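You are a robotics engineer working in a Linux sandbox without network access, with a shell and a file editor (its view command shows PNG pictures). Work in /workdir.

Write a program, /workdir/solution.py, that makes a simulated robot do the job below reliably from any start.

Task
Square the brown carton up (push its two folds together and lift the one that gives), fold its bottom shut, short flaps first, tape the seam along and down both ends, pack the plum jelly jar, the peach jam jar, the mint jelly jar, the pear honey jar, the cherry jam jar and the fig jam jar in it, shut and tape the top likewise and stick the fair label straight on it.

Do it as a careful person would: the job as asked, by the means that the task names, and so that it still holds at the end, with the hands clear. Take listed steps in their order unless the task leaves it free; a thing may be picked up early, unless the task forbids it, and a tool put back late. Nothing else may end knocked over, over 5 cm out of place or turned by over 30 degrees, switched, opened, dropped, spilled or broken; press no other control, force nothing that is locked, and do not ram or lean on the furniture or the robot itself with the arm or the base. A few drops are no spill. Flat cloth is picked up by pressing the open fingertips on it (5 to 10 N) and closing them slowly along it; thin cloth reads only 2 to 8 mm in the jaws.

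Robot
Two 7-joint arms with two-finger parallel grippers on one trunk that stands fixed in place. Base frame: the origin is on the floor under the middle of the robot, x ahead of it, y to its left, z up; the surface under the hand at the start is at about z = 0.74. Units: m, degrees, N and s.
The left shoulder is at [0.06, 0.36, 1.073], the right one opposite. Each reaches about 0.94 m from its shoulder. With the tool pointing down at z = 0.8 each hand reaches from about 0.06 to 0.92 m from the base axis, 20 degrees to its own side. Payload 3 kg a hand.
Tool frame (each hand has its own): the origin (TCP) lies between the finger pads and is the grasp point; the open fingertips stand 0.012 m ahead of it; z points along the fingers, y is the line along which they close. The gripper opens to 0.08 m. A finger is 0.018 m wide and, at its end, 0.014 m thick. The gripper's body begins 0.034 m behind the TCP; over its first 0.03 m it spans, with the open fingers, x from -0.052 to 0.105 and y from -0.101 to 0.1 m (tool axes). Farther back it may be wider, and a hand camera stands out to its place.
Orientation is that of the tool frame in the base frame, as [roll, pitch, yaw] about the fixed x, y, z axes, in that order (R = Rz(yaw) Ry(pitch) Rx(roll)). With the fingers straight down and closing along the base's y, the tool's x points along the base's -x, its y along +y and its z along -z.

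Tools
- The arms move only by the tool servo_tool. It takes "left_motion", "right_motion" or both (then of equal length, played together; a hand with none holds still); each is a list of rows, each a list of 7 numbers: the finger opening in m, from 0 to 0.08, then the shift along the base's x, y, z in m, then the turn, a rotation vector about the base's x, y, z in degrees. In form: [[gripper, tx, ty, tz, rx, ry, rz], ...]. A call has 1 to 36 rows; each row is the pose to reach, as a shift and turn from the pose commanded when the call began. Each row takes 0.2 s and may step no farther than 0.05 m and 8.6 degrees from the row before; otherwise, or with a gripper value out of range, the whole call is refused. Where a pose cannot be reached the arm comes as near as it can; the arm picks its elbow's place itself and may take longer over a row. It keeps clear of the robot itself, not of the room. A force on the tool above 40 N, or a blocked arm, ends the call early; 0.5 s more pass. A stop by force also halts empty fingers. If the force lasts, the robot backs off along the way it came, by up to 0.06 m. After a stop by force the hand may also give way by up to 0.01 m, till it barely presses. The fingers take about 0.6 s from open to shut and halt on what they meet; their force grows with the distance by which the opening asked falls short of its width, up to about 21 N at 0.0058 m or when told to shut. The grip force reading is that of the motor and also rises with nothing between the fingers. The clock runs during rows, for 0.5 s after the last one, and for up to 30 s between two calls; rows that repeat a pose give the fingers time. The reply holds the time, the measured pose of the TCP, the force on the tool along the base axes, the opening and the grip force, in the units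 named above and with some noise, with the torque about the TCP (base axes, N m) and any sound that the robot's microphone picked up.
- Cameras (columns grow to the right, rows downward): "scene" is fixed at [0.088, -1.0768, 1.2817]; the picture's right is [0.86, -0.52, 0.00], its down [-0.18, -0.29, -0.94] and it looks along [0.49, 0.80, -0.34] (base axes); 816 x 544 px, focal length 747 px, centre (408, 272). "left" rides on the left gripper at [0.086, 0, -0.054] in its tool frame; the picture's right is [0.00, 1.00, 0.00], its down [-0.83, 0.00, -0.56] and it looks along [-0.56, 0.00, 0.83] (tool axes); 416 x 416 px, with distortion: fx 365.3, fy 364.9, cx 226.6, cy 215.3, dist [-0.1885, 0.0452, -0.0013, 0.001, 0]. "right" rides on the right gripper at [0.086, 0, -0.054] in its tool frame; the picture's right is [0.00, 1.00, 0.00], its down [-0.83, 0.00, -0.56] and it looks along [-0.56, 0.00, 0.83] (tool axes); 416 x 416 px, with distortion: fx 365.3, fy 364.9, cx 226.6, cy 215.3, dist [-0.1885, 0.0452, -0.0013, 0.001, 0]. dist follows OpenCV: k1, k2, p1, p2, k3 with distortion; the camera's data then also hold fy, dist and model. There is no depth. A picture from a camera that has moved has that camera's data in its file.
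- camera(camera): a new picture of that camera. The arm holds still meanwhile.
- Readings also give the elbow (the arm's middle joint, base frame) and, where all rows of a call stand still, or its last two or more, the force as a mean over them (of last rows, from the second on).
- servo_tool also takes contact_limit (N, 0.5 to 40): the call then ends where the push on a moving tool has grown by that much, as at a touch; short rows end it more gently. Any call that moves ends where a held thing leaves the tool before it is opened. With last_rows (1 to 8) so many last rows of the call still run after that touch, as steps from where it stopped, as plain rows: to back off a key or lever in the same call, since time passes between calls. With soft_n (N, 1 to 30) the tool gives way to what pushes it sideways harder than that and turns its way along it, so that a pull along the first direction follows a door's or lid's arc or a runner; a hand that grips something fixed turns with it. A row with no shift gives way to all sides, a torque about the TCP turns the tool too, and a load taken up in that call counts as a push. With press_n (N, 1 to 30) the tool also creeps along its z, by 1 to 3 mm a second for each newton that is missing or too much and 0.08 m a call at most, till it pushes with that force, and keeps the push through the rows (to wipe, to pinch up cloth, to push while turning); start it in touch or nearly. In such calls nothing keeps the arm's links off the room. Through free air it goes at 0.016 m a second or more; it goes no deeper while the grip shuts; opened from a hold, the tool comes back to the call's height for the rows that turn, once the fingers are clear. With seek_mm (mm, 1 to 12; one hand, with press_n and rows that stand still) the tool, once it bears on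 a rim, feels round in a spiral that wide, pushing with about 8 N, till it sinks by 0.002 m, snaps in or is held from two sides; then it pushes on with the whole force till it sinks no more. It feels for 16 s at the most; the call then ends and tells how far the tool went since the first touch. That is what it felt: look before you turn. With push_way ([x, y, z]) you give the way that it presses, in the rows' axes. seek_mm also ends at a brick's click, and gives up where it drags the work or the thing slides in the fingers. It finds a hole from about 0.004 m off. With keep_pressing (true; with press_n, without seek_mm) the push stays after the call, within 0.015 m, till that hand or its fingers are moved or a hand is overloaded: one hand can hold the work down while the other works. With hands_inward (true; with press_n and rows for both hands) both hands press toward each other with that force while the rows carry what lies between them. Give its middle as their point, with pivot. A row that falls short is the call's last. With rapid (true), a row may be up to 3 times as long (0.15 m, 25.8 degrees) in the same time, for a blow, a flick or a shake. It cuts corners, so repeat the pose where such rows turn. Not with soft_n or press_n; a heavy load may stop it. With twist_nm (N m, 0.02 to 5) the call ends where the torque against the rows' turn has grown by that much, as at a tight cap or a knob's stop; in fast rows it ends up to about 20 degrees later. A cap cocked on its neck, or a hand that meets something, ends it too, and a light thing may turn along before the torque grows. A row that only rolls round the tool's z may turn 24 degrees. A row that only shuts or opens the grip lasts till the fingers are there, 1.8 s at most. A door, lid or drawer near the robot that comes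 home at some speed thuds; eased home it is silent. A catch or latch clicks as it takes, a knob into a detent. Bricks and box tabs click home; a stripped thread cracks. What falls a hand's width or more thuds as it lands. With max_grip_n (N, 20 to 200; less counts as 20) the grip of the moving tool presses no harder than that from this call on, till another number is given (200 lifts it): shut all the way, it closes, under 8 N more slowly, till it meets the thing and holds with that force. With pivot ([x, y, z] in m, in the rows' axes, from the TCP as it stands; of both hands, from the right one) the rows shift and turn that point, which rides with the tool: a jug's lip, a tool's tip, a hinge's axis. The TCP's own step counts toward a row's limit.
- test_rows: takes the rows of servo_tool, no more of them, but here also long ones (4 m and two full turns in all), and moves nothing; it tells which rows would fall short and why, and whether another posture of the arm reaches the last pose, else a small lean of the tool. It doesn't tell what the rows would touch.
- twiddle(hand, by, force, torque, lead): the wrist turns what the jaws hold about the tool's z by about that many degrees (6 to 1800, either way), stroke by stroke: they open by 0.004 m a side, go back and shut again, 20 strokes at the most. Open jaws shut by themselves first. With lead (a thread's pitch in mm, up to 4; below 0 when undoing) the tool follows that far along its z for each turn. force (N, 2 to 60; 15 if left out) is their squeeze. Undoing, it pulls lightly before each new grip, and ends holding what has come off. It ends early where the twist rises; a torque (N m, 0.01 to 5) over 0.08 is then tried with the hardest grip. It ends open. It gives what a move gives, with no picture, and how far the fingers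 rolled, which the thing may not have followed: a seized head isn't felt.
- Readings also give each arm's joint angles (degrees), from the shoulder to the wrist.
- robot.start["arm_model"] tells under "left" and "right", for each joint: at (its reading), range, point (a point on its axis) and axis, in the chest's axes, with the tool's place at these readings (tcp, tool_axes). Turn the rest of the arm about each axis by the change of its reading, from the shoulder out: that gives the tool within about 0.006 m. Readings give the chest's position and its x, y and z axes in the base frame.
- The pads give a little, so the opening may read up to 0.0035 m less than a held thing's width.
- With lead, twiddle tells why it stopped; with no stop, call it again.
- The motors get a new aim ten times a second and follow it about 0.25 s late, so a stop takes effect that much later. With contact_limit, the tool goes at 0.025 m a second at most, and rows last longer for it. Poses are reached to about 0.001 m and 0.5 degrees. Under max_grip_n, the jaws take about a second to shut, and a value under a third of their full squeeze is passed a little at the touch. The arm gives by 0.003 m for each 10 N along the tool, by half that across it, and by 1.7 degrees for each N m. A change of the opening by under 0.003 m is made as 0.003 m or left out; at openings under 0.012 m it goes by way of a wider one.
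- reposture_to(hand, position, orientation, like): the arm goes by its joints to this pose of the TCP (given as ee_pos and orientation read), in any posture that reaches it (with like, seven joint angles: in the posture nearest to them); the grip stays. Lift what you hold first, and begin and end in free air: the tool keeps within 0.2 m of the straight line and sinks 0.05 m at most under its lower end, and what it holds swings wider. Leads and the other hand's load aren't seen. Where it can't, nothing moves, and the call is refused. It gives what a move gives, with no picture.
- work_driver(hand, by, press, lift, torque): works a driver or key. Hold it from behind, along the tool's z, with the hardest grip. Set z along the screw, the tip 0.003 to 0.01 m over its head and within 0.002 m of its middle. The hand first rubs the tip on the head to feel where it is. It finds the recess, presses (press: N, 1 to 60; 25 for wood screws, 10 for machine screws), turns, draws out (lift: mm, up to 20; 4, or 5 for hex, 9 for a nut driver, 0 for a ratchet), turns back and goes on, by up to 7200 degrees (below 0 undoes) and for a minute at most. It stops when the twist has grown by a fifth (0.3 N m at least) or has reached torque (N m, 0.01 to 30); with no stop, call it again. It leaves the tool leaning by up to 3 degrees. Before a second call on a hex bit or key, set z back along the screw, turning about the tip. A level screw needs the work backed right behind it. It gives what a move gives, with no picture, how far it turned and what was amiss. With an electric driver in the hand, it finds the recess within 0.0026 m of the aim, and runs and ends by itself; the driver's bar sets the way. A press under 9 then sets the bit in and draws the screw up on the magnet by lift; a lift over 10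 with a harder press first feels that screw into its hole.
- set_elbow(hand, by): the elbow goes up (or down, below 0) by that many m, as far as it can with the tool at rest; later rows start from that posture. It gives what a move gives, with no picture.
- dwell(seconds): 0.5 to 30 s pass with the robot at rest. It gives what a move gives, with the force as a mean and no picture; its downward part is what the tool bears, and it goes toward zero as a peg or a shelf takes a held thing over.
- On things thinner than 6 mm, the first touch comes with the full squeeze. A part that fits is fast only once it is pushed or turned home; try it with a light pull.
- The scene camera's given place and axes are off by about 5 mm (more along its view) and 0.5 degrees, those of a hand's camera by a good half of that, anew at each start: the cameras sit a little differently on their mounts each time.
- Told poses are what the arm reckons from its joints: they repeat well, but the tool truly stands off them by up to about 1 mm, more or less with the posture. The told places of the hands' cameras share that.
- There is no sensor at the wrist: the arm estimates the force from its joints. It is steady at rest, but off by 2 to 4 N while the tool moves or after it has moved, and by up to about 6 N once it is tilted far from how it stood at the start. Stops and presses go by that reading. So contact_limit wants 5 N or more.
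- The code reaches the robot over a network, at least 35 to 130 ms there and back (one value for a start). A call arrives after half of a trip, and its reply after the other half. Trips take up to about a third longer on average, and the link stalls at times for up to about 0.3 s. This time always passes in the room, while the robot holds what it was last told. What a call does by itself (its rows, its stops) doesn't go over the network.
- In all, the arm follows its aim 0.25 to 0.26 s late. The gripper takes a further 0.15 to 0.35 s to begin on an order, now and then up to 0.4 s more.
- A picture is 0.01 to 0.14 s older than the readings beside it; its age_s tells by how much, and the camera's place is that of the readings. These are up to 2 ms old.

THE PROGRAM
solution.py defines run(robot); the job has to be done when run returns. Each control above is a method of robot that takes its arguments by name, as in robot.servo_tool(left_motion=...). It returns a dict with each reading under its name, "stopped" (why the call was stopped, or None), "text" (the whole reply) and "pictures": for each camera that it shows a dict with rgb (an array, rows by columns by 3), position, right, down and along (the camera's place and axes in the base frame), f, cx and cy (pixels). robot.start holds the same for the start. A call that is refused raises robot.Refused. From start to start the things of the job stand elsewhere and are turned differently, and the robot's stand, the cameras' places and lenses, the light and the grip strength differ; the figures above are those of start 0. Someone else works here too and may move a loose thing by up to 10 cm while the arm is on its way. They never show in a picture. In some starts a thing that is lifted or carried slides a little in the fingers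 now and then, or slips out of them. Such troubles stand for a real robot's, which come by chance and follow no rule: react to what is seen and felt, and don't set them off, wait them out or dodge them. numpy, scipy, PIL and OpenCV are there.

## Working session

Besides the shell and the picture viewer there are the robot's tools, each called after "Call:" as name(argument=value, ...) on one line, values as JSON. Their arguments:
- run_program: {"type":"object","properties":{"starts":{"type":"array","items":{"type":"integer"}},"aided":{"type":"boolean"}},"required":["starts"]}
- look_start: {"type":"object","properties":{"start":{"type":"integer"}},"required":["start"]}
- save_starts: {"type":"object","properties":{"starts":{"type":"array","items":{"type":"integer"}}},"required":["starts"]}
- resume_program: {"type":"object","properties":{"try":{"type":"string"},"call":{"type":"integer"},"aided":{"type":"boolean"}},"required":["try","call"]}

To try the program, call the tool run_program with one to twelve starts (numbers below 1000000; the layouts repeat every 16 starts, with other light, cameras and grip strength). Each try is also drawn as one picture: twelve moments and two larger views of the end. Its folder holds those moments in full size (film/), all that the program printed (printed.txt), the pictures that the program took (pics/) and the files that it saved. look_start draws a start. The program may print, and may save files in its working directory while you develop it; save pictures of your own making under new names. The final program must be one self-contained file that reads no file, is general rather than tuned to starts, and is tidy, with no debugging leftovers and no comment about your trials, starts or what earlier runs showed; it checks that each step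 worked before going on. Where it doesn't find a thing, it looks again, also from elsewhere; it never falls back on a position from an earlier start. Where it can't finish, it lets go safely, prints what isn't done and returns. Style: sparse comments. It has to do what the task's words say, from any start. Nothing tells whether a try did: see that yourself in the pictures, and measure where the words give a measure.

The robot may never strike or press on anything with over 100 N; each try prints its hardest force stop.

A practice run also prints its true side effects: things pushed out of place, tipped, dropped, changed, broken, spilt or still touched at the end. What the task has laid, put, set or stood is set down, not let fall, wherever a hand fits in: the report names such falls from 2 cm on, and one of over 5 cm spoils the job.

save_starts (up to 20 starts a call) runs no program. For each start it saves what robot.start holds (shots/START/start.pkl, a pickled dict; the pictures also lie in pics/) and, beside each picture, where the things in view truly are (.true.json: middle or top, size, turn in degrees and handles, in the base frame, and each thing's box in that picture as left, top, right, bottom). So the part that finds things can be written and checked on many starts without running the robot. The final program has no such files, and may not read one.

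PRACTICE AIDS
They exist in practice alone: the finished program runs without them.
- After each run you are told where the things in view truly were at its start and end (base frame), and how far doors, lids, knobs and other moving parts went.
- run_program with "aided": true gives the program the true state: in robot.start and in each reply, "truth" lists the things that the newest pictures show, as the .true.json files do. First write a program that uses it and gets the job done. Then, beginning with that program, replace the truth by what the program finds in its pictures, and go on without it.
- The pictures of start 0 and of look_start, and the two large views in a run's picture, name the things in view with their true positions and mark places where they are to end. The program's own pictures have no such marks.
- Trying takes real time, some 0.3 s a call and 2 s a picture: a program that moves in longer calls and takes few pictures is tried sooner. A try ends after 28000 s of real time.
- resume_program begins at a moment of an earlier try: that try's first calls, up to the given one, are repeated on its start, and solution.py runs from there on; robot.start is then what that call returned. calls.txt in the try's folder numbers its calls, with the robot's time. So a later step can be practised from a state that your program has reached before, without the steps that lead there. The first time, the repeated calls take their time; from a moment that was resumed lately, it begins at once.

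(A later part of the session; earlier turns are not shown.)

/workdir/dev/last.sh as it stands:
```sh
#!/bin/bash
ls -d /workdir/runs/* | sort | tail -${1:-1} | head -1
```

Call:
resume_program(try="041_start0", call=195, aided=true)

```text
start 0: the program ran to its end; ended at 400 s after 28 calls; force stops 0; side effects: none; picture: runs/042_start0/film.png
truly, at the start (base frame, m): brown carton middle [0.719, 0.002, 0.742], turned -93.0 degrees; plum jelly jar middle [0.672, 0.185, 0.772], turned -42.0 degrees; brown carton inside top [0.679, 0.004, 0.816], turned -93.0 degrees; peach jam jar middle [0.768, 0.168, 0.772], turned -33.0 degrees; mint jelly jar middle [0.875, 0.124, 0.772], turned -79.0 degrees; pear honey jar middle [0.666, -0.368, 0.772], turned -82.0 degrees; cherry jam jar middle [0.765, -0.307, 0.772], turned -82.0 degrees; fig jam jar middle [0.758, -0.384, 0.772], turned -98.0 degrees; fair label middle [0.89, 0.277, 0.815], turned -66.0 degrees; brown carton right bottom flap middle [0.632, -0.171, 0.744], turned to -0.0 degrees (shut 90.0, open 0.0); brown carton back bottom flap middle [0.63, -0.139, 0.751], turned to 0.0 degrees (shut 90.0, open 0.0); brown carton left bottom flap middle [0.642, 0.039, 0.748], turned to 0.0 degrees (shut 90.0, open 0.0); brown carton right wall middle [0.711, -0.175, 0.744], turned to 2.0 degrees (shut 90.0, open 0.0); brown carton left wall middle [0.72, 0.035, 0.748], turned to 2.0 degrees (shut 90.0, open 0.0); brown carton back wall middle [0.712, -0.142, 0.751], turned to 178.0 degrees (shut 90.0, open 0.0); label feeder middle [0.92, 0.29, 0.777], turned -66.0 degrees
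truly, at the end (base frame, m): brown carton middle [0.642, -0.15, 0.859], turned -16.0 degrees; plum jelly jar middle [0.76, 0.519, 0.772], turned -42.0 degrees; peach jam jar middle [0.681, 0.52, 0.772], turned -33.0 degrees; mint jelly jar middle [0.601, 0.52, 0.772], turned -79.0 degrees; pear honey jar middle [0.746, -0.72, 0.772], turned -82.0 degrees; cherry jam jar middle [0.596, -0.72, 0.772], turned -83.0 degrees; fig jam jar middle [0.67, -0.72, 0.772], turned -158.0 degrees; fair label middle [0.89, 0.277, 0.815], turned -66.0 degrees; brown carton back wall middle [0.685, -0.007, 0.859], turned to 90.8 degrees (shut 90.0, open 0.0); brown carton front top flap middle [0.642, -0.149, 0.776], turned to 0.7 degrees (shut 90.0, open 0.0); brown carton back top flap middle [0.684, -0.008, 0.776], turned to 0.7 degrees (shut 90.0, open 0.0); brown carton back bottom flap middle [0.674, -0.043, 0.904], turned to 90.4 degrees (shut 90.0, open 0.0); brown carton front bottom flap middle [0.652, -0.114, 0.904], turned to 90.4 degrees (shut 90.0, open 0.0); brown carton left bottom flap middle [0.596, -0.06, 0.899], turned to 93.3 degrees (shut 90.0, open 0.0); brown carton left wall middle [0.561, -0.049, 0.859], turned to 89.2 degrees (shut 90.0, open 0.0); brown carton left top flap middle [0.561, -0.049, 0.78], turned to 0.9 degrees (shut 90.0, open 0.0)
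truly, parts that move: brown carton right bottom flap turns from 90 (shut) to 0 (open) degrees: -0 at the start, -0 to 92.3 on the way, 92.3 at the end; brown carton back bottom flap turns from 90 (shut) to 0 (open) degrees: 0 at the start, 0 to 90.4 on the way, 90.4 at the end; brown carton left bottom flap turns from 90 (shut) to 0 (open) degrees: 0 at the start, 0 to 93.3 on the way, 93.3 at the end; brown carton right wall turns from 90 (shut) to 0 (open) degrees: 2 at the start, 2 to 89.2 on the way, 89.2 at the end; brown carton left wall turns from 90 (shut) to 0 (open) degrees: 2 at the start, 2 to 89.2 on the way, 89.2 at the end; brown carton back wall turns from 90 (shut) to 0 (open) degrees: 178 at the start, 90.8 to 178 on the way, 90.8 at the end; brown carton front bottom flap turns from 90 (shut) to 0 (open) degrees: 90.4 at the start, 90.4 to 90.4 on the way, 90.4 at the end; brown carton front top flap turns from 90 (shut) to 0 (open) degrees: 1.1 at the start, 0.6 to 1.1 on the way, 0.7 at the end
```

```bash
cd /workdir; D=$(sh dev/last.sh); cut -c1-150 $D/log.txt
```

```text
sq25 l [0.6882, 0.0094, 0.8455] [179.9, 64.9, 73.8] F [0.8, 9.9, -0.5] op 0.0796 0.0 q [9, 54, 10, 82, 64, 68, -130]
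sq25 r [0.6373, -0.165, 0.8452] [-179.5, 64.7, -105.7] F [-1.8, -9.7, 0.5] op 0.08 0.0 q [-18, 35, 27, 120, 89, 45, -149]
    tr 358/18 ([0.642, -0.149, 0.859], -16.0, 90) bbf:90 btf:1 bw:91 fbf:90 ftf:1 lbf:93 rbf:92
    tr 360/22 ([0.642, -0.149, 0.859], -16.0, 90) bbf:90 btf:1 bw:91 fbf:90 ftf:1 lbf:93 rbf:92
    tr 361/25 ([0.642, -0.149, 0.859], -16.0, 90) bbf:90 btf:1 bw:91 fbf:90 ftf:1 lbf:93 rbf:92
up l [0.688, 0.0094, 0.8647] [-180.0, 64.9, 74.0] F [1.4, 8.6, -1.1] op 0.0796 0.0 q [9, 52, 10, 83, 64, 68, -129]
up r [0.6377, -0.165, 0.8648] [-179.5, 64.8, -105.7] F [-2.6, -8.5, -2.0] op 0.08 0.0 q [-18, 32, 27, 120, 88, 45, -147]
    tr 363/31 ([0.642, -0.149, 0.859], -16.0, 90) bbf:90 btf:1 bw:91 fbf:90 ftf:1 lbf:93 rbf:92
    tr 365/35 ([0.642, -0.149, 0.859], -16.0, 90) bbf:90 btf:1 bw:91 fbf:90 ftf:1 lbf:93 rbf:92
sq10 l [0.687, 0.0084, 0.8626] [179.5, 79.6, 73.6] F [1.2, 9.8, 0.2] op 0.0798 0.2 q [2, 58, 16, 79, 70, 76, -134]
sq10 r [0.6381, -0.164, 0.8622] [180.0, 80.0, -105.9] F [-2.8, -11.2, 1.3] op 0.08 0.1 q [-24, 39, 29, 119, 92, 59, -156]
    tr 370/43 ([0.643, -0.15, 0.859], -16.0, 90) bbf:90 btf:1 bw:91 fbf:90 ftf:1 lbf:93 rbf:92
    tr 371/46 ([0.642, -0.15, 0.868], -16.0, 90) bbf:90 btf:1 bw:91 fbf:90 ftf:1 lbf:93 rbf:92
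    tr 372/50 ([0.642, -0.15, 0.878], -16.0, 90) bbf:90 btf:1 bw:91 fbf:90 ftf:1 lbf:93 rbf:92
up l [0.6868, 0.0078, 0.8815] [180.0, 79.6, 74.1] F [0.3, 10.5, -0.8] op 0.0798 0.5 q [2, 56, 16, 81, 70, 76, -133]
up r [0.638, -0.1644, 0.8808] [179.5, 79.9, -106.4] F [0.8, -9.0, -0.6] op 0.08 0.1 q [-24, 36, 29, 120, 93, 59, -154]
    tr 375/56 ([0.642, -0.15, 0.878], -16.0, 90) bbf:90 btf:1 bw:91 fbf:90 ftf:1 lbf:93 rbf:92
    tr 377/61 ([0.643, -0.15, 0.859], -16.0, 90) bbf:90 btf:1 bw:91 fbf:90 ftf:1 lbf:93 rbf:92
sq0 l [0.6872, 0.007, 0.8652] [-155.0, 89.7, 99.2] F [0.0, 9.5, -0.3] op 0.0798 0.6 q [0, 63, 18, 76, 74, 83, -135]
sq0 r [0.6383, -0.1626, 0.8648] [-173.5, 89.9, -99.4] F [-1.9, -10.5, 2.8] op 0.08 0.0 q [-26, 44, 29, 117, 93, 67, -160]
    tr 380/67 ([0.643, -0.15, 0.859], -16.0, 90) bbf:90 btf:1 bw:91 fbf:90 ftf:1 lbf:93 rbf:92
    tr 382/71 ([0.642, -0.15, 0.868], -16.0, 90) bbf:90 btf:1 bw:91 fbf:90 ftf:1 lbf:93 rbf:92
    tr 383/74 ([0.643, -0.149, 0.878], -16.0, 90) bbf:90 btf:1 bw:91 fbf:90 ftf:1 lbf:93 rbf:92
up l [0.6875, 0.0074, 0.8849] [-159.6, 89.6, 94.6] F [0.9, 9.5, -0.8] op 0.0798 0.4 q [0, 60, 19, 78, 74, 83, -134]
up r [0.6385, -0.1622, 0.884] [-175.0, 89.8, -100.9] F [-1.7, -9.8, -1.5] op 0.08 0.1 q [-27, 41, 30, 119, 94, 67, -158]
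    tr 386/81 ([0.643, -0.149, 0.878], -16.0, 90) bbf:90 btf:1 bw:91 fbf:90 ftf:1 lbf:93 rbf:92
    tr 387/85 ([0.643, -0.149, 0.859], -16.0, 90) bbf:90 btf:1 bw:91 fbf:90 ftf:1 lbf:93 rbf:92
sq25 l [0.6874, 0.0097, 0.8448] [-179.9, 64.9, 74.5] F [2.8, 9.1, -0.1] op 0.0 16.6 q [8, 54, 11, 82, 64, 67, -130]
sq25 r [0.6377, -0.1648, 0.845] [179.8, 65.3, -106.4] F [-2.0, -8.6, 0.2] op 0.0 15.8 q [-17, 35, 26, 119, 89, 46, -149]
    tr 392/93 ([0.642, -0.149, 0.859], -16.0, 90) bbf:90 btf:1 bw:91 fbf:90 ftf:1 lbf:93 rbf:92
    tr 393/96 ([0.642, -0.149, 0.859], -16.0, 90) bbf:90 btf:1 bw:91 fbf:90 ftf:1 lbf:93 rbf:92
    tr 394/98 ([0.642, -0.149, 0.859], -16.0, 90) bbf:90 btf:1 bw:91 fbf:90 ftf:1 lbf:93 rbf:92
up l [0.6877, 0.0097, 0.8647] [-179.9, 64.9, 74.5] F [1.4, 9.6, 0.3] op 0.0 16.7 q [8, 51, 12, 83, 64, 68, -129]
up r [0.6377, -0.1647, 0.8638] [179.8, 65.2, -106.4] F [-2.1, -9.0, -1.7] op 0.0 16.5 q [-18, 32, 27, 120, 88, 46, -147]
    tr 397/106 ([0.642, -0.149, 0.859], -16.0, 90) bbf:90 btf:1 bw:91 fbf:90 ftf:1 lbf:93 rbf:92
    tr 398/111 ([0.642, -0.149, 0.859], -16.0, 90) bbf:90 btf:1 bw:91 fbf:90 ftf:1 lbf:93 rbf:92
```

```bash
cd /workdir && ls dev runs | head -100
```

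```text
dev:
base.py
cam.py
e1.py
feas.py
gunh.py
kin.py
last.sh
mk.sh
mock.py
mont.py
steps.py

runs:
002_start9
003_start9
004_start9
005_start9
006_start9
007_start9
008_start0
009_start0
010_start0
011_start12
012_start12
013_start12
014_start0
014_start1
014_start2
014_start3
014_start4
014_start5
014_start6
014_start7
014_start8
014_start9
015_start0
016_start0
017_start0
018_start0
019_start0
020_start0
021_start0
022_start0
023_start0
024_start0
025_start0
026_start0
027_start0
028_start0
029_start0
030_start0
031_start0
032_start0
033_start0
034_start0
035_start0
036_start0
037_start0
038_start0
039_start0
040_start0
041_start0
042_start0
```

```bash
cd /workdir && cat dev/base.py dev/gunh.py dev/steps.py dev/e1.py dev/mk.sh
```

```text
import math
import time
import numpy as np
import cv2
from scipy.spatial.transform import Rotation as Rot, Slerp

_print = print
def print(*a):
    with open("log.txt", "a") as f:
        _print(*a, file=f)
np.set_printoptions(precision=4, suppress=True, linewidth=200)
X, Y, Z = np.eye(3)
HANDS = ("left", "right")


def vec(*a):
    return np.array(a, float)


def unit(v):
    v = np.asarray(v, float)
    return v / np.linalg.norm(v)


def turn(axis, deg):
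    return Rot.from_rotvec(unit(axis) * math.radians(deg)).as_matrix()


def tool(z, x):
    """Tool axes with the fingers along z and the camera on the side of x."""
    z = unit(z)
    x = unit(np.asarray(x, float) - z * (z @ np.asarray(x, float)))
    return np.column_stack([x, np.cross(z, x), z])


DOWN = tool(-Z, -X)


def angle_between(A, B):
    return math.degrees(Rot.from_matrix(A @ B.T).magnitude())


class Bot:
    def __init__(self, robot):
        self.r = robot
        self.last = robot.start
        self.cmd = {h: self.pose(h) for h in HANDS}
        self.grip = {h: min(0.08, max(0.0, robot.start[h + "_opening"])) for h in HANDS}

    def pose(self, h):
        return (np.array(self.last[h + "_ee_pos"], float),
                Rot.from_euler("xyz", self.last[h + "_orientation"], degrees=True).as_matrix())

    def force(self, h):
        return np.array(self.last[h + "_ft_force"], float)

    def opening(self, h):
        return self.last[h + "_opening"]

    def rows(self, h, path):
        p0, R0 = self.cmd[h]
        return [[float(g), *map(float, p - p0), *map(float, Rot.from_matrix(R @ R0.T).as_rotvec(degrees=True))]
                for p, R, g in path]

    def play(self, paths, **kw):
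        n = max(len(p) for p in paths.values())
        paths = {h: list(p) + [p[-1]] * (n - len(p)) for h, p in paths.items()}
        for i in range(0, n, 36):
            part = {h: p[i:i + 36] for h, p in paths.items()}
            self.last = self.r.servo_tool(**{h + "_motion": self.rows(h, p) for h, p in part.items()}, **kw)
            for h, p in part.items():
                self.cmd[h], self.grip[h] = p[-1][:2], p[-1][2]
            for l in self.last["text"].split("\n"):
                if not l.startswith(("stops so far", "stops so", "time", "left_", "right_", "chest", "left joints", "right joints")):
                    print("   TEXT", l[:200])
            if self.last["stopped"] or "out of reach" in self.last["text"]:
                for h in part:
                    self.cmd[h] = self.pose(h)
                return False
        return True

    def line(self, h, way, step=0.04, deg=7.0):
        p0, R0 = self.cmd[h]
        g0 = self.grip[h]
        out = []
        for w in way:
            p, R, g = (tuple(w) + (None, None))[:3]
            p = p0 if p is None else np.asarray(p, float)
            R = R0 if R is None else R
            g = g0 if g is None else g
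            n = max(1, math.ceil(np.linalg.norm(p - p0) / step), math.ceil(angle_between(R, R0) / deg))
            rv = Rot.from_matrix(R @ R0.T).as_rotvec()
            out += [(p0 + (p - p0) * k / n, Rot.from_rotvec(rv * k / n).as_matrix() @ R0, g) for k in range(1, n + 1)]
            p0, R0, g0 = p, R, g
        return out

    def go(self, h, *way, step=0.04, deg=7.0, **kw):
        return self.play({h: self.line(h, way, step, deg)}, **kw)

    def look(self, cam):
        r = self.r.camera(camera=cam)
        return r["pictures"][cam]


def cam_pose(eye, target, up):
    """Tool pose that puts the hand camera at eye, looking at target, with the picture's top towards up."""
    a = unit(np.asarray(target, float) - eye)
    d = -unit(np.asarray(up, float) - a * (a @ np.asarray(up, float)))
    C = np.column_stack([np.cross(d, a), d, a])
    Ct = np.column_stack([vec(0, 1, 0), vec(-0.8271, 0, -0.5621), vec(-0.5621, 0, 0.8271)])
    R = Rot.from_matrix(C @ Ct.T).as_matrix()
    return np.asarray(eye, float) - R @ vec(0.086, 0, -0.054), R


def show(b, tag, hs=HANDS):
    L = b.last
    for h in hs:
        print(tag, h[0], L[h + "_ee_pos"], L[h + "_orientation"], "F", L[h + "_ft_force"], "op", L[h + "_opening"], L[h + "_finger_force"], "q", [round(q) for q in L[h + "_joint angles"]])


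def truth(b, cam="scene", names=None, quiet=False):
    r = b.r.camera(camera=cam)
    T = {t["name"].replace("brown carton ", "").replace("brown ", ""): t for t in r.get("truth", [])}
    if not quiet:
        c = T.get("carton")
        print("    TR", c and (c["centre"], c["yaw"], c["tilt"]), {"".join(w[0] for w in n.split()): t["now"] for n, t in sorted(T.items()) if "now" in t})
    return T


def both(b, left, right, step=0.04, deg=7.0, **kw):
    return b.play({"left": b.line("left", left, step, deg), "right": b.line("right", right, step, deg)}, **kw)


T0 = time.time()


def sind(a): return math.sin(math.radians(a))
def cosd(a): return math.cos(math.radians(a))


def tr(b):
    T = {t["name"].replace("brown carton ", "").replace("brown ", ""): t for t in b.last.get("truth", [])}
    c = T.get("carton")
    print("    tr %.0f/%.0f" % (b.last["time"], time.time() - T0), c and (c["centre"], c["yaw"], c["tilt"]), " ".join("".join(w[0] for w in n.split()) + ":%.0f" % t["now"] for n, t in sorted(T.items()) if "now" in t))
    return T
ROLLER_G = vec(0.208, -0.034, 0.0)
GRIP_G = vec(0.033, 0.0, -0.004)
def gunR(t, beta):
    gx = -(Z*cosd(beta) + t*sind(beta)); gz = np.cross(Z, t)
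    return np.column_stack([gx, np.cross(gz, gx), gz])
def gun(c, t, beta):
    G = gunR(t, beta)
    return (np.asarray(c, float) + G @ (GRIP_G - ROLLER_G), G @ turn(Y, -16) @ DOWN)
def showt(b, tag, h='right'):
    L = b.last
    g = [t for t in L.get('truth', []) if 'gun' in t['name']]
    p, R = b.pose(h); pc, Rc = b.cmd[h]
    print(tag, 'dp', np.round((p-pc)*1000,1), 'dR', np.round(Rot.from_matrix(R@Rc.T).as_rotvec(degrees=True),1), 'F', L[h+'_ft_force'], 'T', L[h+'_ft_torque'], 'op', L[h+'_opening'], L[h+'_finger_force'], g and (np.round(R.T@(vec(*g[0]['centre'])-p),4), g[0]['yaw'], g[0]['tilt']))
TABLE = 0.74
SIDE = {"left": 1, "right": -1}
TIP = vec(0.009, 0, 0.012)
def at(E, R, g=None, tip=TIP): return (np.asarray(E, float) - R @ tip, R, g)
def lean_out(s, a): return tool(vec(0, -s * sind(a), -cosd(a)), -s * Y)
def things(b):
    T = {}
    for cam in ("left", "right", "scene"):
        for t in b.r.camera(camera=cam).get("truth", []): T[t["name"].replace("brown carton ", "").replace("brown ", "")] = t
    return T
def trs(b, cam='scene'):
    r = b.r.camera(camera=cam)
    T = {t["name"].replace("brown carton ", "").replace("brown ", ""): t for t in r.get("truth", [])}
    c = T.get("carton"); i = T.get("inside")
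    print("    TR", c and (c["centre"], c["yaw"], c["tilt"]), i and (i['top'], i['yaw']), " ".join("".join(w[0] for w in n.split()) + ":%.1f" % t["now"] for n, t in sorted(T.items()) if "now" in t))
    return T
def park(b):
    J = [vec(*t["centre"]) for t in b.r.start["truth"] if "jar" in t["name"]]
    todo = {h: sorted([j for j in J if (j[1] > -0.1) == (h == "left")], key=lambda j: j[0]) for h in HANDS}
    spots = {"left": [(0.76, 0.52), (0.68, 0.52), (0.60, 0.52)], "right": [(0.745, -0.72), (0.67, -0.72), (0.595, -0.72)]}
    for k in range(3):
        P = {}
        for h in HANDS:
            j = todo[h][k]; rest = todo[h][k + 1:]
            def clear(a):
                d = turn(Z, a) @ Y
                return min([np.linalg.norm((j + s * 0.044 * d - o)[:2]) for s in (1, -1) for o in rest] + [0.05]) - abs(a) * 1e-5
            a = max((0, 30, -30, 60, -60, 90, -90), key=clear)
            far = np.linalg.norm(j[:2] - vec(0.06, 0.36 * SIDE[h]))
            tilt = float(np.clip((far - 0.76) * 220, 0, 28))
            P[h] = (vec(j[0], j[1], 0.794), turn(Z, a) @ turn(Y, -tilt) @ DOWN, vec(*spots[h][k], 0.7945), turn(Y, -tilt) @ DOWN)
        def run(f, **kw): return both(b, f(*P["left"]), f(*P["right"]), **kw)
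        run(lambda p, R, q, S: [(p + 0.07 * Z, R, 0.074)], step=0.05, deg=8.5)
        run(lambda p, R, q, S: [(p,)], step=0.025)
        run(lambda p, R, q, S: [(p, R, 0.0)]); show(b, 'jar')
        run(lambda p, R, q, S: [(p + 0.1 * Z,), (q + 0.1 * Z, S), (q + 0.02 * Z,)], step=0.05, deg=8.5); show(b, 'carried')
        run(lambda p, R, q, S: [(q,)], step=0.01)
        run(lambda p, R, q, S: [(q, S, 0.074)])
        run(lambda p, R, q, S: [(q + 0.08 * Z,)])
def drag(b, c, goal):
    yaw = c['yaw'] + 90
    m = np.array(c['centre']) + turn(Z, yaw) @ vec(0, -0.0725, 0); m[2] = 0.785
    b.go('right', (m + 0.08 * Z, turn(Z, yaw) @ DOWN, 0.08), (m,))
    b.go('right', (m - 0.0235 * Z,), step=0.01)
    b.go('right', (vec(goal[0], goal[1] - 0.0725, 0.7615), DOWN), step=0.015)
    b.go('right', (vec(goal[0], goal[1] - 0.0725, 0.80), DOWN))
def open_folds(b, c):
    RL, RR = lean_out(1, 6), lean_out(-1, 12)
    EL, ER = vec(c[0], c[1] + 0.105, 0.7425), vec(c[0], c[1] - 0.25, 0.746)
    both(b, [at(EL + vec(0, 0.01, 0.1), RL, 0.04)], [at(ER + vec(0, -0.01, 0.1), RR, 0.04)])
    both(b, [at(EL + 0.005 * Y, RL)], [at(ER - 0.005 * Y, RR)], step=0.02)
    both(b, [at(EL - 0.005 * Y, RL)], [at(ER + 0.005 * Y, RR)], step=0.003); show(b, 'in'); tr(b)
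    def arc(a): return ER + 0.0075 * Y + 0.145 * vec(0, cosd(1) - cosd(a), sind(a) - sind(1))
    for a, l in ((6, 6), (12, 6), (20, 10), (30, 20), (40, 28), (50, 36), (60, 44)):
        both(b, [at(EL - 0.0075 * Y + 0.00004 * l * Z, lean_out(1, l))], [at(arc(a), RR)], step=0.006, deg=4); show(b, 'a%d' % a); tr(b)
    b.go('right', *[at(arc(a) - 0.0004 * (60 - a) * Y, RR) for a in (50, 40, 30, 20)], step=0.015)
    both(b, [at(EL + vec(0, 0.02, 0.01), lean_out(1, 44)), at(EL + vec(0, 0.04, 0.15), lean_out(1, 20))], [at(arc(20) - 0.03 * Y, RR)])
def wall_tip(c, a):
    e, m = vec(0, -cosd(a), sind(a)), vec(0, -sind(a), -cosd(a))
    d = -e if a > 78 else vec(0, sind(12), -cosd(12))
    return vec(c[0], c[1] - 0.105, 0.7435) + 0.145 * e + 0.0035 * m + 0.015 * d
def press_flap(b, c):
    R = turn(Y, -58) @ DOWN
    E = vec(c[0] - 0.0455 - 0.074 + 0.007, c[1] - 0.03, 0.7435)
    b.go('left', at(E + vec(-0.06, 0.15, 0.15), turn(Y, -20) @ DOWN, 0.07), at(E + vec(-0.04, 0, 0.03), R), at(E + vec(0, 0, 0.005), R))
    b.go('left', at(E - 0.007 * Z, R), step=0.004); show(b, 'press', ['left'])
def push_over(b, c, a0, a1, hold=0):
    RR = lean_out(-1, 12)
    b.go('right', at(wall_tip(c, a0) - 0.01 * Y, RR))
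    for a in list(range(int(a0) + 15, int(a1) - 5, 15)) + [a1]:
        ok = b.go('right', *[at(wall_tip(c, k), RR) for k in (a - 10, a - 5, a)]); show(b, 'o%d' % a); tr(b)
        if not ok: return
    if hold: b.last = b.r.dwell(seconds=hold); show(b, 'held')
    b.go('right', *[at(wall_tip(c, k), RR) for k in np.arange(a1, max(a0 - 5, a1 - 80), -5)]); tr(b)
INNER = vec(-0.009, 0, 0.012)
def squeezer(c, u, s, psi, half, g=0.06, phi=40):
    f = np.cross(u, Z); n = s * u
    d = -Z * cosd(psi) + f * sind(psi)
    R = tool(cosd(phi) * d - sind(phi) * n, cosd(phi) * n + sind(phi) * d)
    return at(c + n * half, R, g, INNER)
def roll(b, c0, u0, h0, c1, u1, grip, psi0=50, half=0.1085, squeeze=0.004, lift=0.13, watch=True):
    """c0: middle of the box, grip: offset (forward, up) of the contact from it."""
    def pose(s, c, u, k, h):
        f = np.cross(u, Z); o = turn(u, 90 * k) @ (grip[0] * f + grip[1] * Z)
        return squeezer(c + o, u, s, psi0 - 90 * k, h)
    def run(steps, **kw): return both(b, [pose(1, *a) for a in steps], [pose(-1, *a) for a in steps], **kw)
    run([(c0 + 0.08 * Z, u0, 0, half + 0.04), (c0, u0, 0, half + 0.015)]); show(b, 'near')
    run([(c0, u0, 0, half - squeeze)], step=0.006); show(b, 'squeeze')
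    if watch: trs(b)
    top = vec(c0[0], c0[1], TABLE + lift)
    end = vec(c1[0], c1[1], TABLE + lift)
    run([(top, u0, 0, half - squeeze)] + [(top + (end - top) * k, unit(u0 + (u1 - u0) * k), k, half - squeeze) for k in np.linspace(0, 1, 16)[1:]], step=0.02); show(b, 'rolled')
    if watch: trs(b)
    run([(c1, u1, 1, half - squeeze)], step=0.008); show(b, 'down')
    run([(c1, u1, 1, half + 0.02)], step=0.008)
    run([(c1 + 0.1 * Z, u1, 0.65, half + 0.06)])
def pinch(hinge, B, N, phi, r=0.055, sy=1, g=None):
    d = B*cosd(phi)+N*sind(phi); m = N*cosd(phi)-B*sind(phi)
    z=-d; y=sy*m
    return (hinge+r*d, np.column_stack([np.cross(y,z),y,z]), g)
def repost(b, h, p, R, like=None):
    kw = {"like": [float(v) for v in like]} if like is not None else {}
    b.last = b.r.reposture_to(hand=h, position=[float(v) for v in p], orientation=[float(v) for v in Rot.from_matrix(R).as_euler("xyz", degrees=True)], **kw)
    b.cmd[h] = b.pose(h)
def watch(b, h, eye, target, up=Z):
    b.go(h, cam_pose(np.asarray(eye, float), target, up), step=0.05, deg=8.5)
class Box:
    def __init__(s, c, yaw, zh):
        s.c = vec(c[0], c[1], 0); s.l = turn(Z, yaw) @ X; s.n = turn(Z, yaw) @ Y; s.zh = zh; s.yaw = yaw
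    def P(s, l, n, z): return s.c + l * s.l + n * s.n + (s.zh + z) * Z
    def flap(s, o, a, r, off=0.0):
        long = abs(o @ s.n) > 0.5
        H = s.P(0, 0, 0 if long else -0.004) + o * (0.0745 if long else 0.107)
        return H + r * (Z * cosd(a) - o * sind(a)) + off * (o * cosd(a) + Z * sind(a))
def lean(o, a, cam=1): return tool(-Z * cosd(a) - o * sind(a), cam * o)
def rest_on(E, R, m, g, half=0.009):
    """Tool pose whose fingertip edge nearest to a face of normal m touches it at E."""
    k = np.clip(-(R[:, 0] @ m) * 6, -1, 1)
    return (E - R @ vec(half * k, 0, 0.012), R, g)
def allflaps(b):
    T = {}
    for cam in ("scene", "left", "right"):
        for t in b.r.camera(camera=cam).get("truth", []): T[t["name"].replace("brown carton ", "").replace("brown ", "")] = t
    c = T.get("carton")
    print("    ALL", c and (c["centre"], c["yaw"], c["tilt"]), " ".join("".join(w[0] for w in n.split()) + ":%.1f" % t["now"] for n, t in sorted(T.items()) if "now" in t))
    return T
def one_finger(E, R, m, side, g=0.08):
    """One fingertip (on the side 'side' of the hand) touches a face of normal m at E."""
    sy = np.sign(R[:, 1] @ side)
    kx = np.clip(-(R[:, 0] @ m) * 6, -1, 1); ky = np.clip(-(R[:, 1] @ m) * 6, -1, 1)
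    return (E - R @ vec(0.009 * kx, sy * (g / 2 + 0.007) + 0.007 * ky, 0.012), R, g)
def up(P, h): return (P[0] + h * Z,) + tuple(P[1:])
def short_pose(B, h, a, r, gap=0.0, la=14):
    s = SIDE[h]; o = -s * B.l; m = o * cosd(a) + Z * sind(a)
    return one_finger(B.flap(o, a, r, 0.00175 + gap), lean(s * B.n, la), m, -o)
def long_pose(B, h, a, gap=0.0, r=0.056, g=0.05):
    s = SIDE[h]; o = s * B.n; m = o * cosd(a) + Z * sind(a)
    la = float(np.interp(a, (-70, -20, 40, 90), (45, 22, 20, 24)))
    R = lean(o, la)
    edge = B.flap(o, a, 0.074, 0.0035) + 0.018 * R[:, 2] + gap * R[:, 0]
    face = B.flap(o, a, r, 0.00175 + gap)
    k = float(np.clip((a + la + 10) / 10, 0, 1))
    P = rest_on(edge + k * (face - edge), R, m if k else R[:, 0], g)
    return P
def touch(E, R, m, g, side=None):
    """Pose whose fingertips (or the one on 'side') lie against a face of normal m at E."""
    y = 0.0 if side is None else np.sign(R[:, 1] @ side) * (g / 2 + 0.007)
    s = 0.009 * abs(R[:, 0] @ m) + (0.007 if side is not None else g / 2 + 0.014) * abs(R[:, 1] @ m)
    return (E + s * m - R @ vec(0, y, 0.012), R, g)
def short_pose(B, h, a, r, gap=0.0, la=10, tilt=8):
    s = SIDE[h]; o = -s * B.l; m = o * cosd(a) + Z * sind(a)
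    return touch(B.flap(o, a, r, 0.00175 + gap), turn(np.cross(Z, o), tilt) @ lean(s * B.n, la), m, 0.08, -o)
def long_pose(B, h, a, gap=0.0, r=0.054, g=0.06, la=24):
    s = SIDE[h]; o = s * B.n; m = o * cosd(a) + Z * sind(a)
    return touch(B.flap(o, a, r, 0.00175 + gap), lean(o, la), m, g)
def box_from(b, zh):
    T = allflaps(b); c = T["carton"]; w = next(T[k]["now"] if k != "back wall" else 180 - T[k]["now"] for k in ("left wall", "right wall", "back wall") if k in T)
    yaw = c["yaw"]
    return Box(vec(*c["centre"]) + 0.0743 * (turn(Z, yaw + w) @ X), yaw + (w - 90) * 0.3, zh)
def fold_short(b, B, top=130, hold=8):
    def run(f, **kw): return both(b, f('left'), f('right'), **kw)
    def P(h, a, gap=0): return short_pose(B, h, a, float(np.interp(a, (0, 50, 90, 130), (0.052, 0.042, 0.028, 0.026))), gap, tilt=float(np.interp(a, (0, 60), (-4, 8))))
    run(lambda h: [up(P(h, 0, 0.01), 0.04)]); show(b, 'above')
    run(lambda h: [P(h, 0, 0.01)])
    a0 = 0
    for a in (30, 60, 90, 105, 120, 128, 136):
        if a > top: break
        run(lambda h: [P(h, k) for k in np.linspace(a0, a, 4)[1:]], step=0.015); show(b, 'a%d' % a); tr(b); a0 = a
        if max(np.linalg.norm(b.force(h)) for h in HANDS) > 16: break
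    b.last = b.r.dwell(seconds=hold); show(b, 'held'); tr(b)
    run(lambda h: [up(P(h, k), z) for k, z in ((a0 - 20, 0), (a0 - 45, 0), (a0 - 50, 0.01), (a0 - 50, 0.11))]); allflaps(b)
def fold_long(b, B):
    def run(f, **kw): return both(b, f('left'), f('right'), **kw)
    run(lambda h: [up(long_pose(B, h, 0, 0.01), 0.06), long_pose(B, h, 0, 0.01)]); show(b, 'long')
    a0 = 0
    for a in (10, 20, 30, 45, 60, 75, 88):
        ok = run(lambda h: [long_pose(B, h, k) for k in np.linspace(a0, a, 4)[1:]], step=0.015); show(b, 'a%d' % a); tr(b); a0 = a
        if not ok or max(np.linalg.norm(b.force(h)) for h in HANDS) > 20: break
    allflaps(b)

def take_gun(b, g):
    G = turn(Z, g['yaw']); o = vec(*g['centre']) - G @ vec(0.068, 0.015, 0)
    p = o + G @ vec(0.033, 0, 0); p[2] = 0.764
    b.go('right', (p + 0.12 * Z, G @ DOWN, 0.036), (p + 0.03 * Z,), step=0.05, deg=8.5); b.go('right', (p,), step=0.015)
    b.go('right', (None, None, 0.0)); showt(b, 'grip')
    b.go('right', (p + 0.25 * Z,), step=0.03); showt(b, 'lifted')
    return p, G
def roller(B, l, z, beta): return gun(B.P(l, 0, z), -B.l, beta)
def astride(B, l, z, la=20, g=0.05): return touch(B.P(l, 0, z), lean(-B.l, la), Z, g)
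def beside(B, l, z, la=38, g=0.07): return touch(B.P(l, 0.056, z), lean(B.n, la), Z, g)
def put_gun(b, c=(0.729, -0.516), yaw=-7):
    G = turn(Z, yaw); p = vec(c[0], c[1], 0) - G @ vec(0.068 - 0.033, 0.015, 0); p[2] = 0.765
    R = G @ turn(Y, -16) @ DOWN
    b.go('right', (p + 0.25 * Z, R), (p + 0.03 * Z,), step=0.04, deg=7); showt(b, 'over')
    b.go('right', (p,), step=0.005); showt(b, 'down')
    b.go('right', (None, None, 0.036)); b.go('right', (p + 0.12 * Z,), step=0.02); showt(b, 'free')
def flip_pose(B, h, th, c, half, sgn=1, g=0.08, l0=25, l1=18):
    """th: 0..180 about n; c: point between the fingertips of both hands."""
    s = SIDE[h]; o = s * B.n
    lam = (l0 if th < 90 else l1) * cosd(th)
    R = turn(B.n, sgn * th) @ tool(-o * cosd(lam) - Z * sind(lam), -Z)
    return touch(c + o * half, R, o, g)
def flip2(b, B, goal):
    def run(f, **kw): return both(b, f('left'), f('right'), **kw)
    c = vec(B.c[0], B.c[1], 0.84); W = 0.0763
    for h, q in (('left', [14, 52, 2, 84, 75, 66, -131]), ('right', [-7, 38, 7, 109, 78, 63, -143])):
        b.go(h, (None, None, 0.08))
        repost(b, h, *flip_pose(B, h, 0, c + 0.14 * Z, W + 0.07)[:2], like=q)
    show(b, 'ready')
    run(lambda h: [flip_pose(B, h, 0, c + 0.01 * Z, W + 0.06), flip_pose(B, h, 0, c, W + 0.008)], step=0.03); show(b, 'near')
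    S = W - 0.004
    run(lambda h: [flip_pose(B, h, 0, c, S)], step=0.003); show(b, 'squeeze'); tr(b)
    run(lambda h: [flip_pose(B, h, 0, c + 0.07 * Z, S)], step=0.015); show(b, 'lift'); tr(b)
    for a in (0, 60, 120):
        run(lambda h: [flip_pose(B, h, k, c + 0.07 * Z, S) for k in np.linspace(a, a + 60, 11)[1:]]); show(b, 'roll%d' % (a + 60)); trs(b)
    e = vec(goal.c[0], goal.c[1], 0.807)
    run(lambda h: [flip_pose(goal, h, 180, e + 0.015 * Z, S)], step=0.015); show(b, 'low'); trs(b)
    run(lambda h: [flip_pose(goal, h, 180, e - 0.001 * Z, S)], step=0.004); show(b, 'down')
    run(lambda h: [flip_pose(goal, h, 180, e, W + 0.05)], step=0.01)
    run(lambda h: [flip_pose(goal, h, 180, e + 0.15 * Z, W + 0.08)]); allflaps(b)
def run(robot):
    b = Bot(robot)
    B=Box((0.662,-0.078), -16.0, 0.905); W=0.0763
    def run(f, **kw): return both(b, f('left'), f('right'), **kw)
    for lam,z,g in ((25,0.84,0.08),(10,0.86,0.08),(0,0.865,0.08),(25,0.84,0.0)):
        c=vec(0.662,-0.078,z)
        run(lambda h:[flip_pose(B,h,0,c,W+0.01,l0=lam,g=g)])
        run(lambda h:[flip_pose(B,h,0,c,W-0.004,l0=lam,g=g)],step=0.003); show(b,'sq%d'%lam); tr(b)
        for dz in (0.01,0.02):
            run(lambda h:[flip_pose(B,h,0,c+dz*Z,W-0.004,l0=lam,g=g)],step=0.005); tr(b)
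        show(b,'up'); b.last=robot.dwell(seconds=2); tr(b)
        run(lambda h:[flip_pose(B,h,0,c,W-0.004,l0=lam,g=g)],step=0.005); tr(b)
        run(lambda h:[flip_pose(B,h,0,c,W+0.01,l0=lam,g=g)],step=0.005)
cd /workdir; cat dev/base.py dev/gunh.py dev/steps.py dev/e1.py > solution.py; python dev/mock.py 2>&1 | tail -4
```

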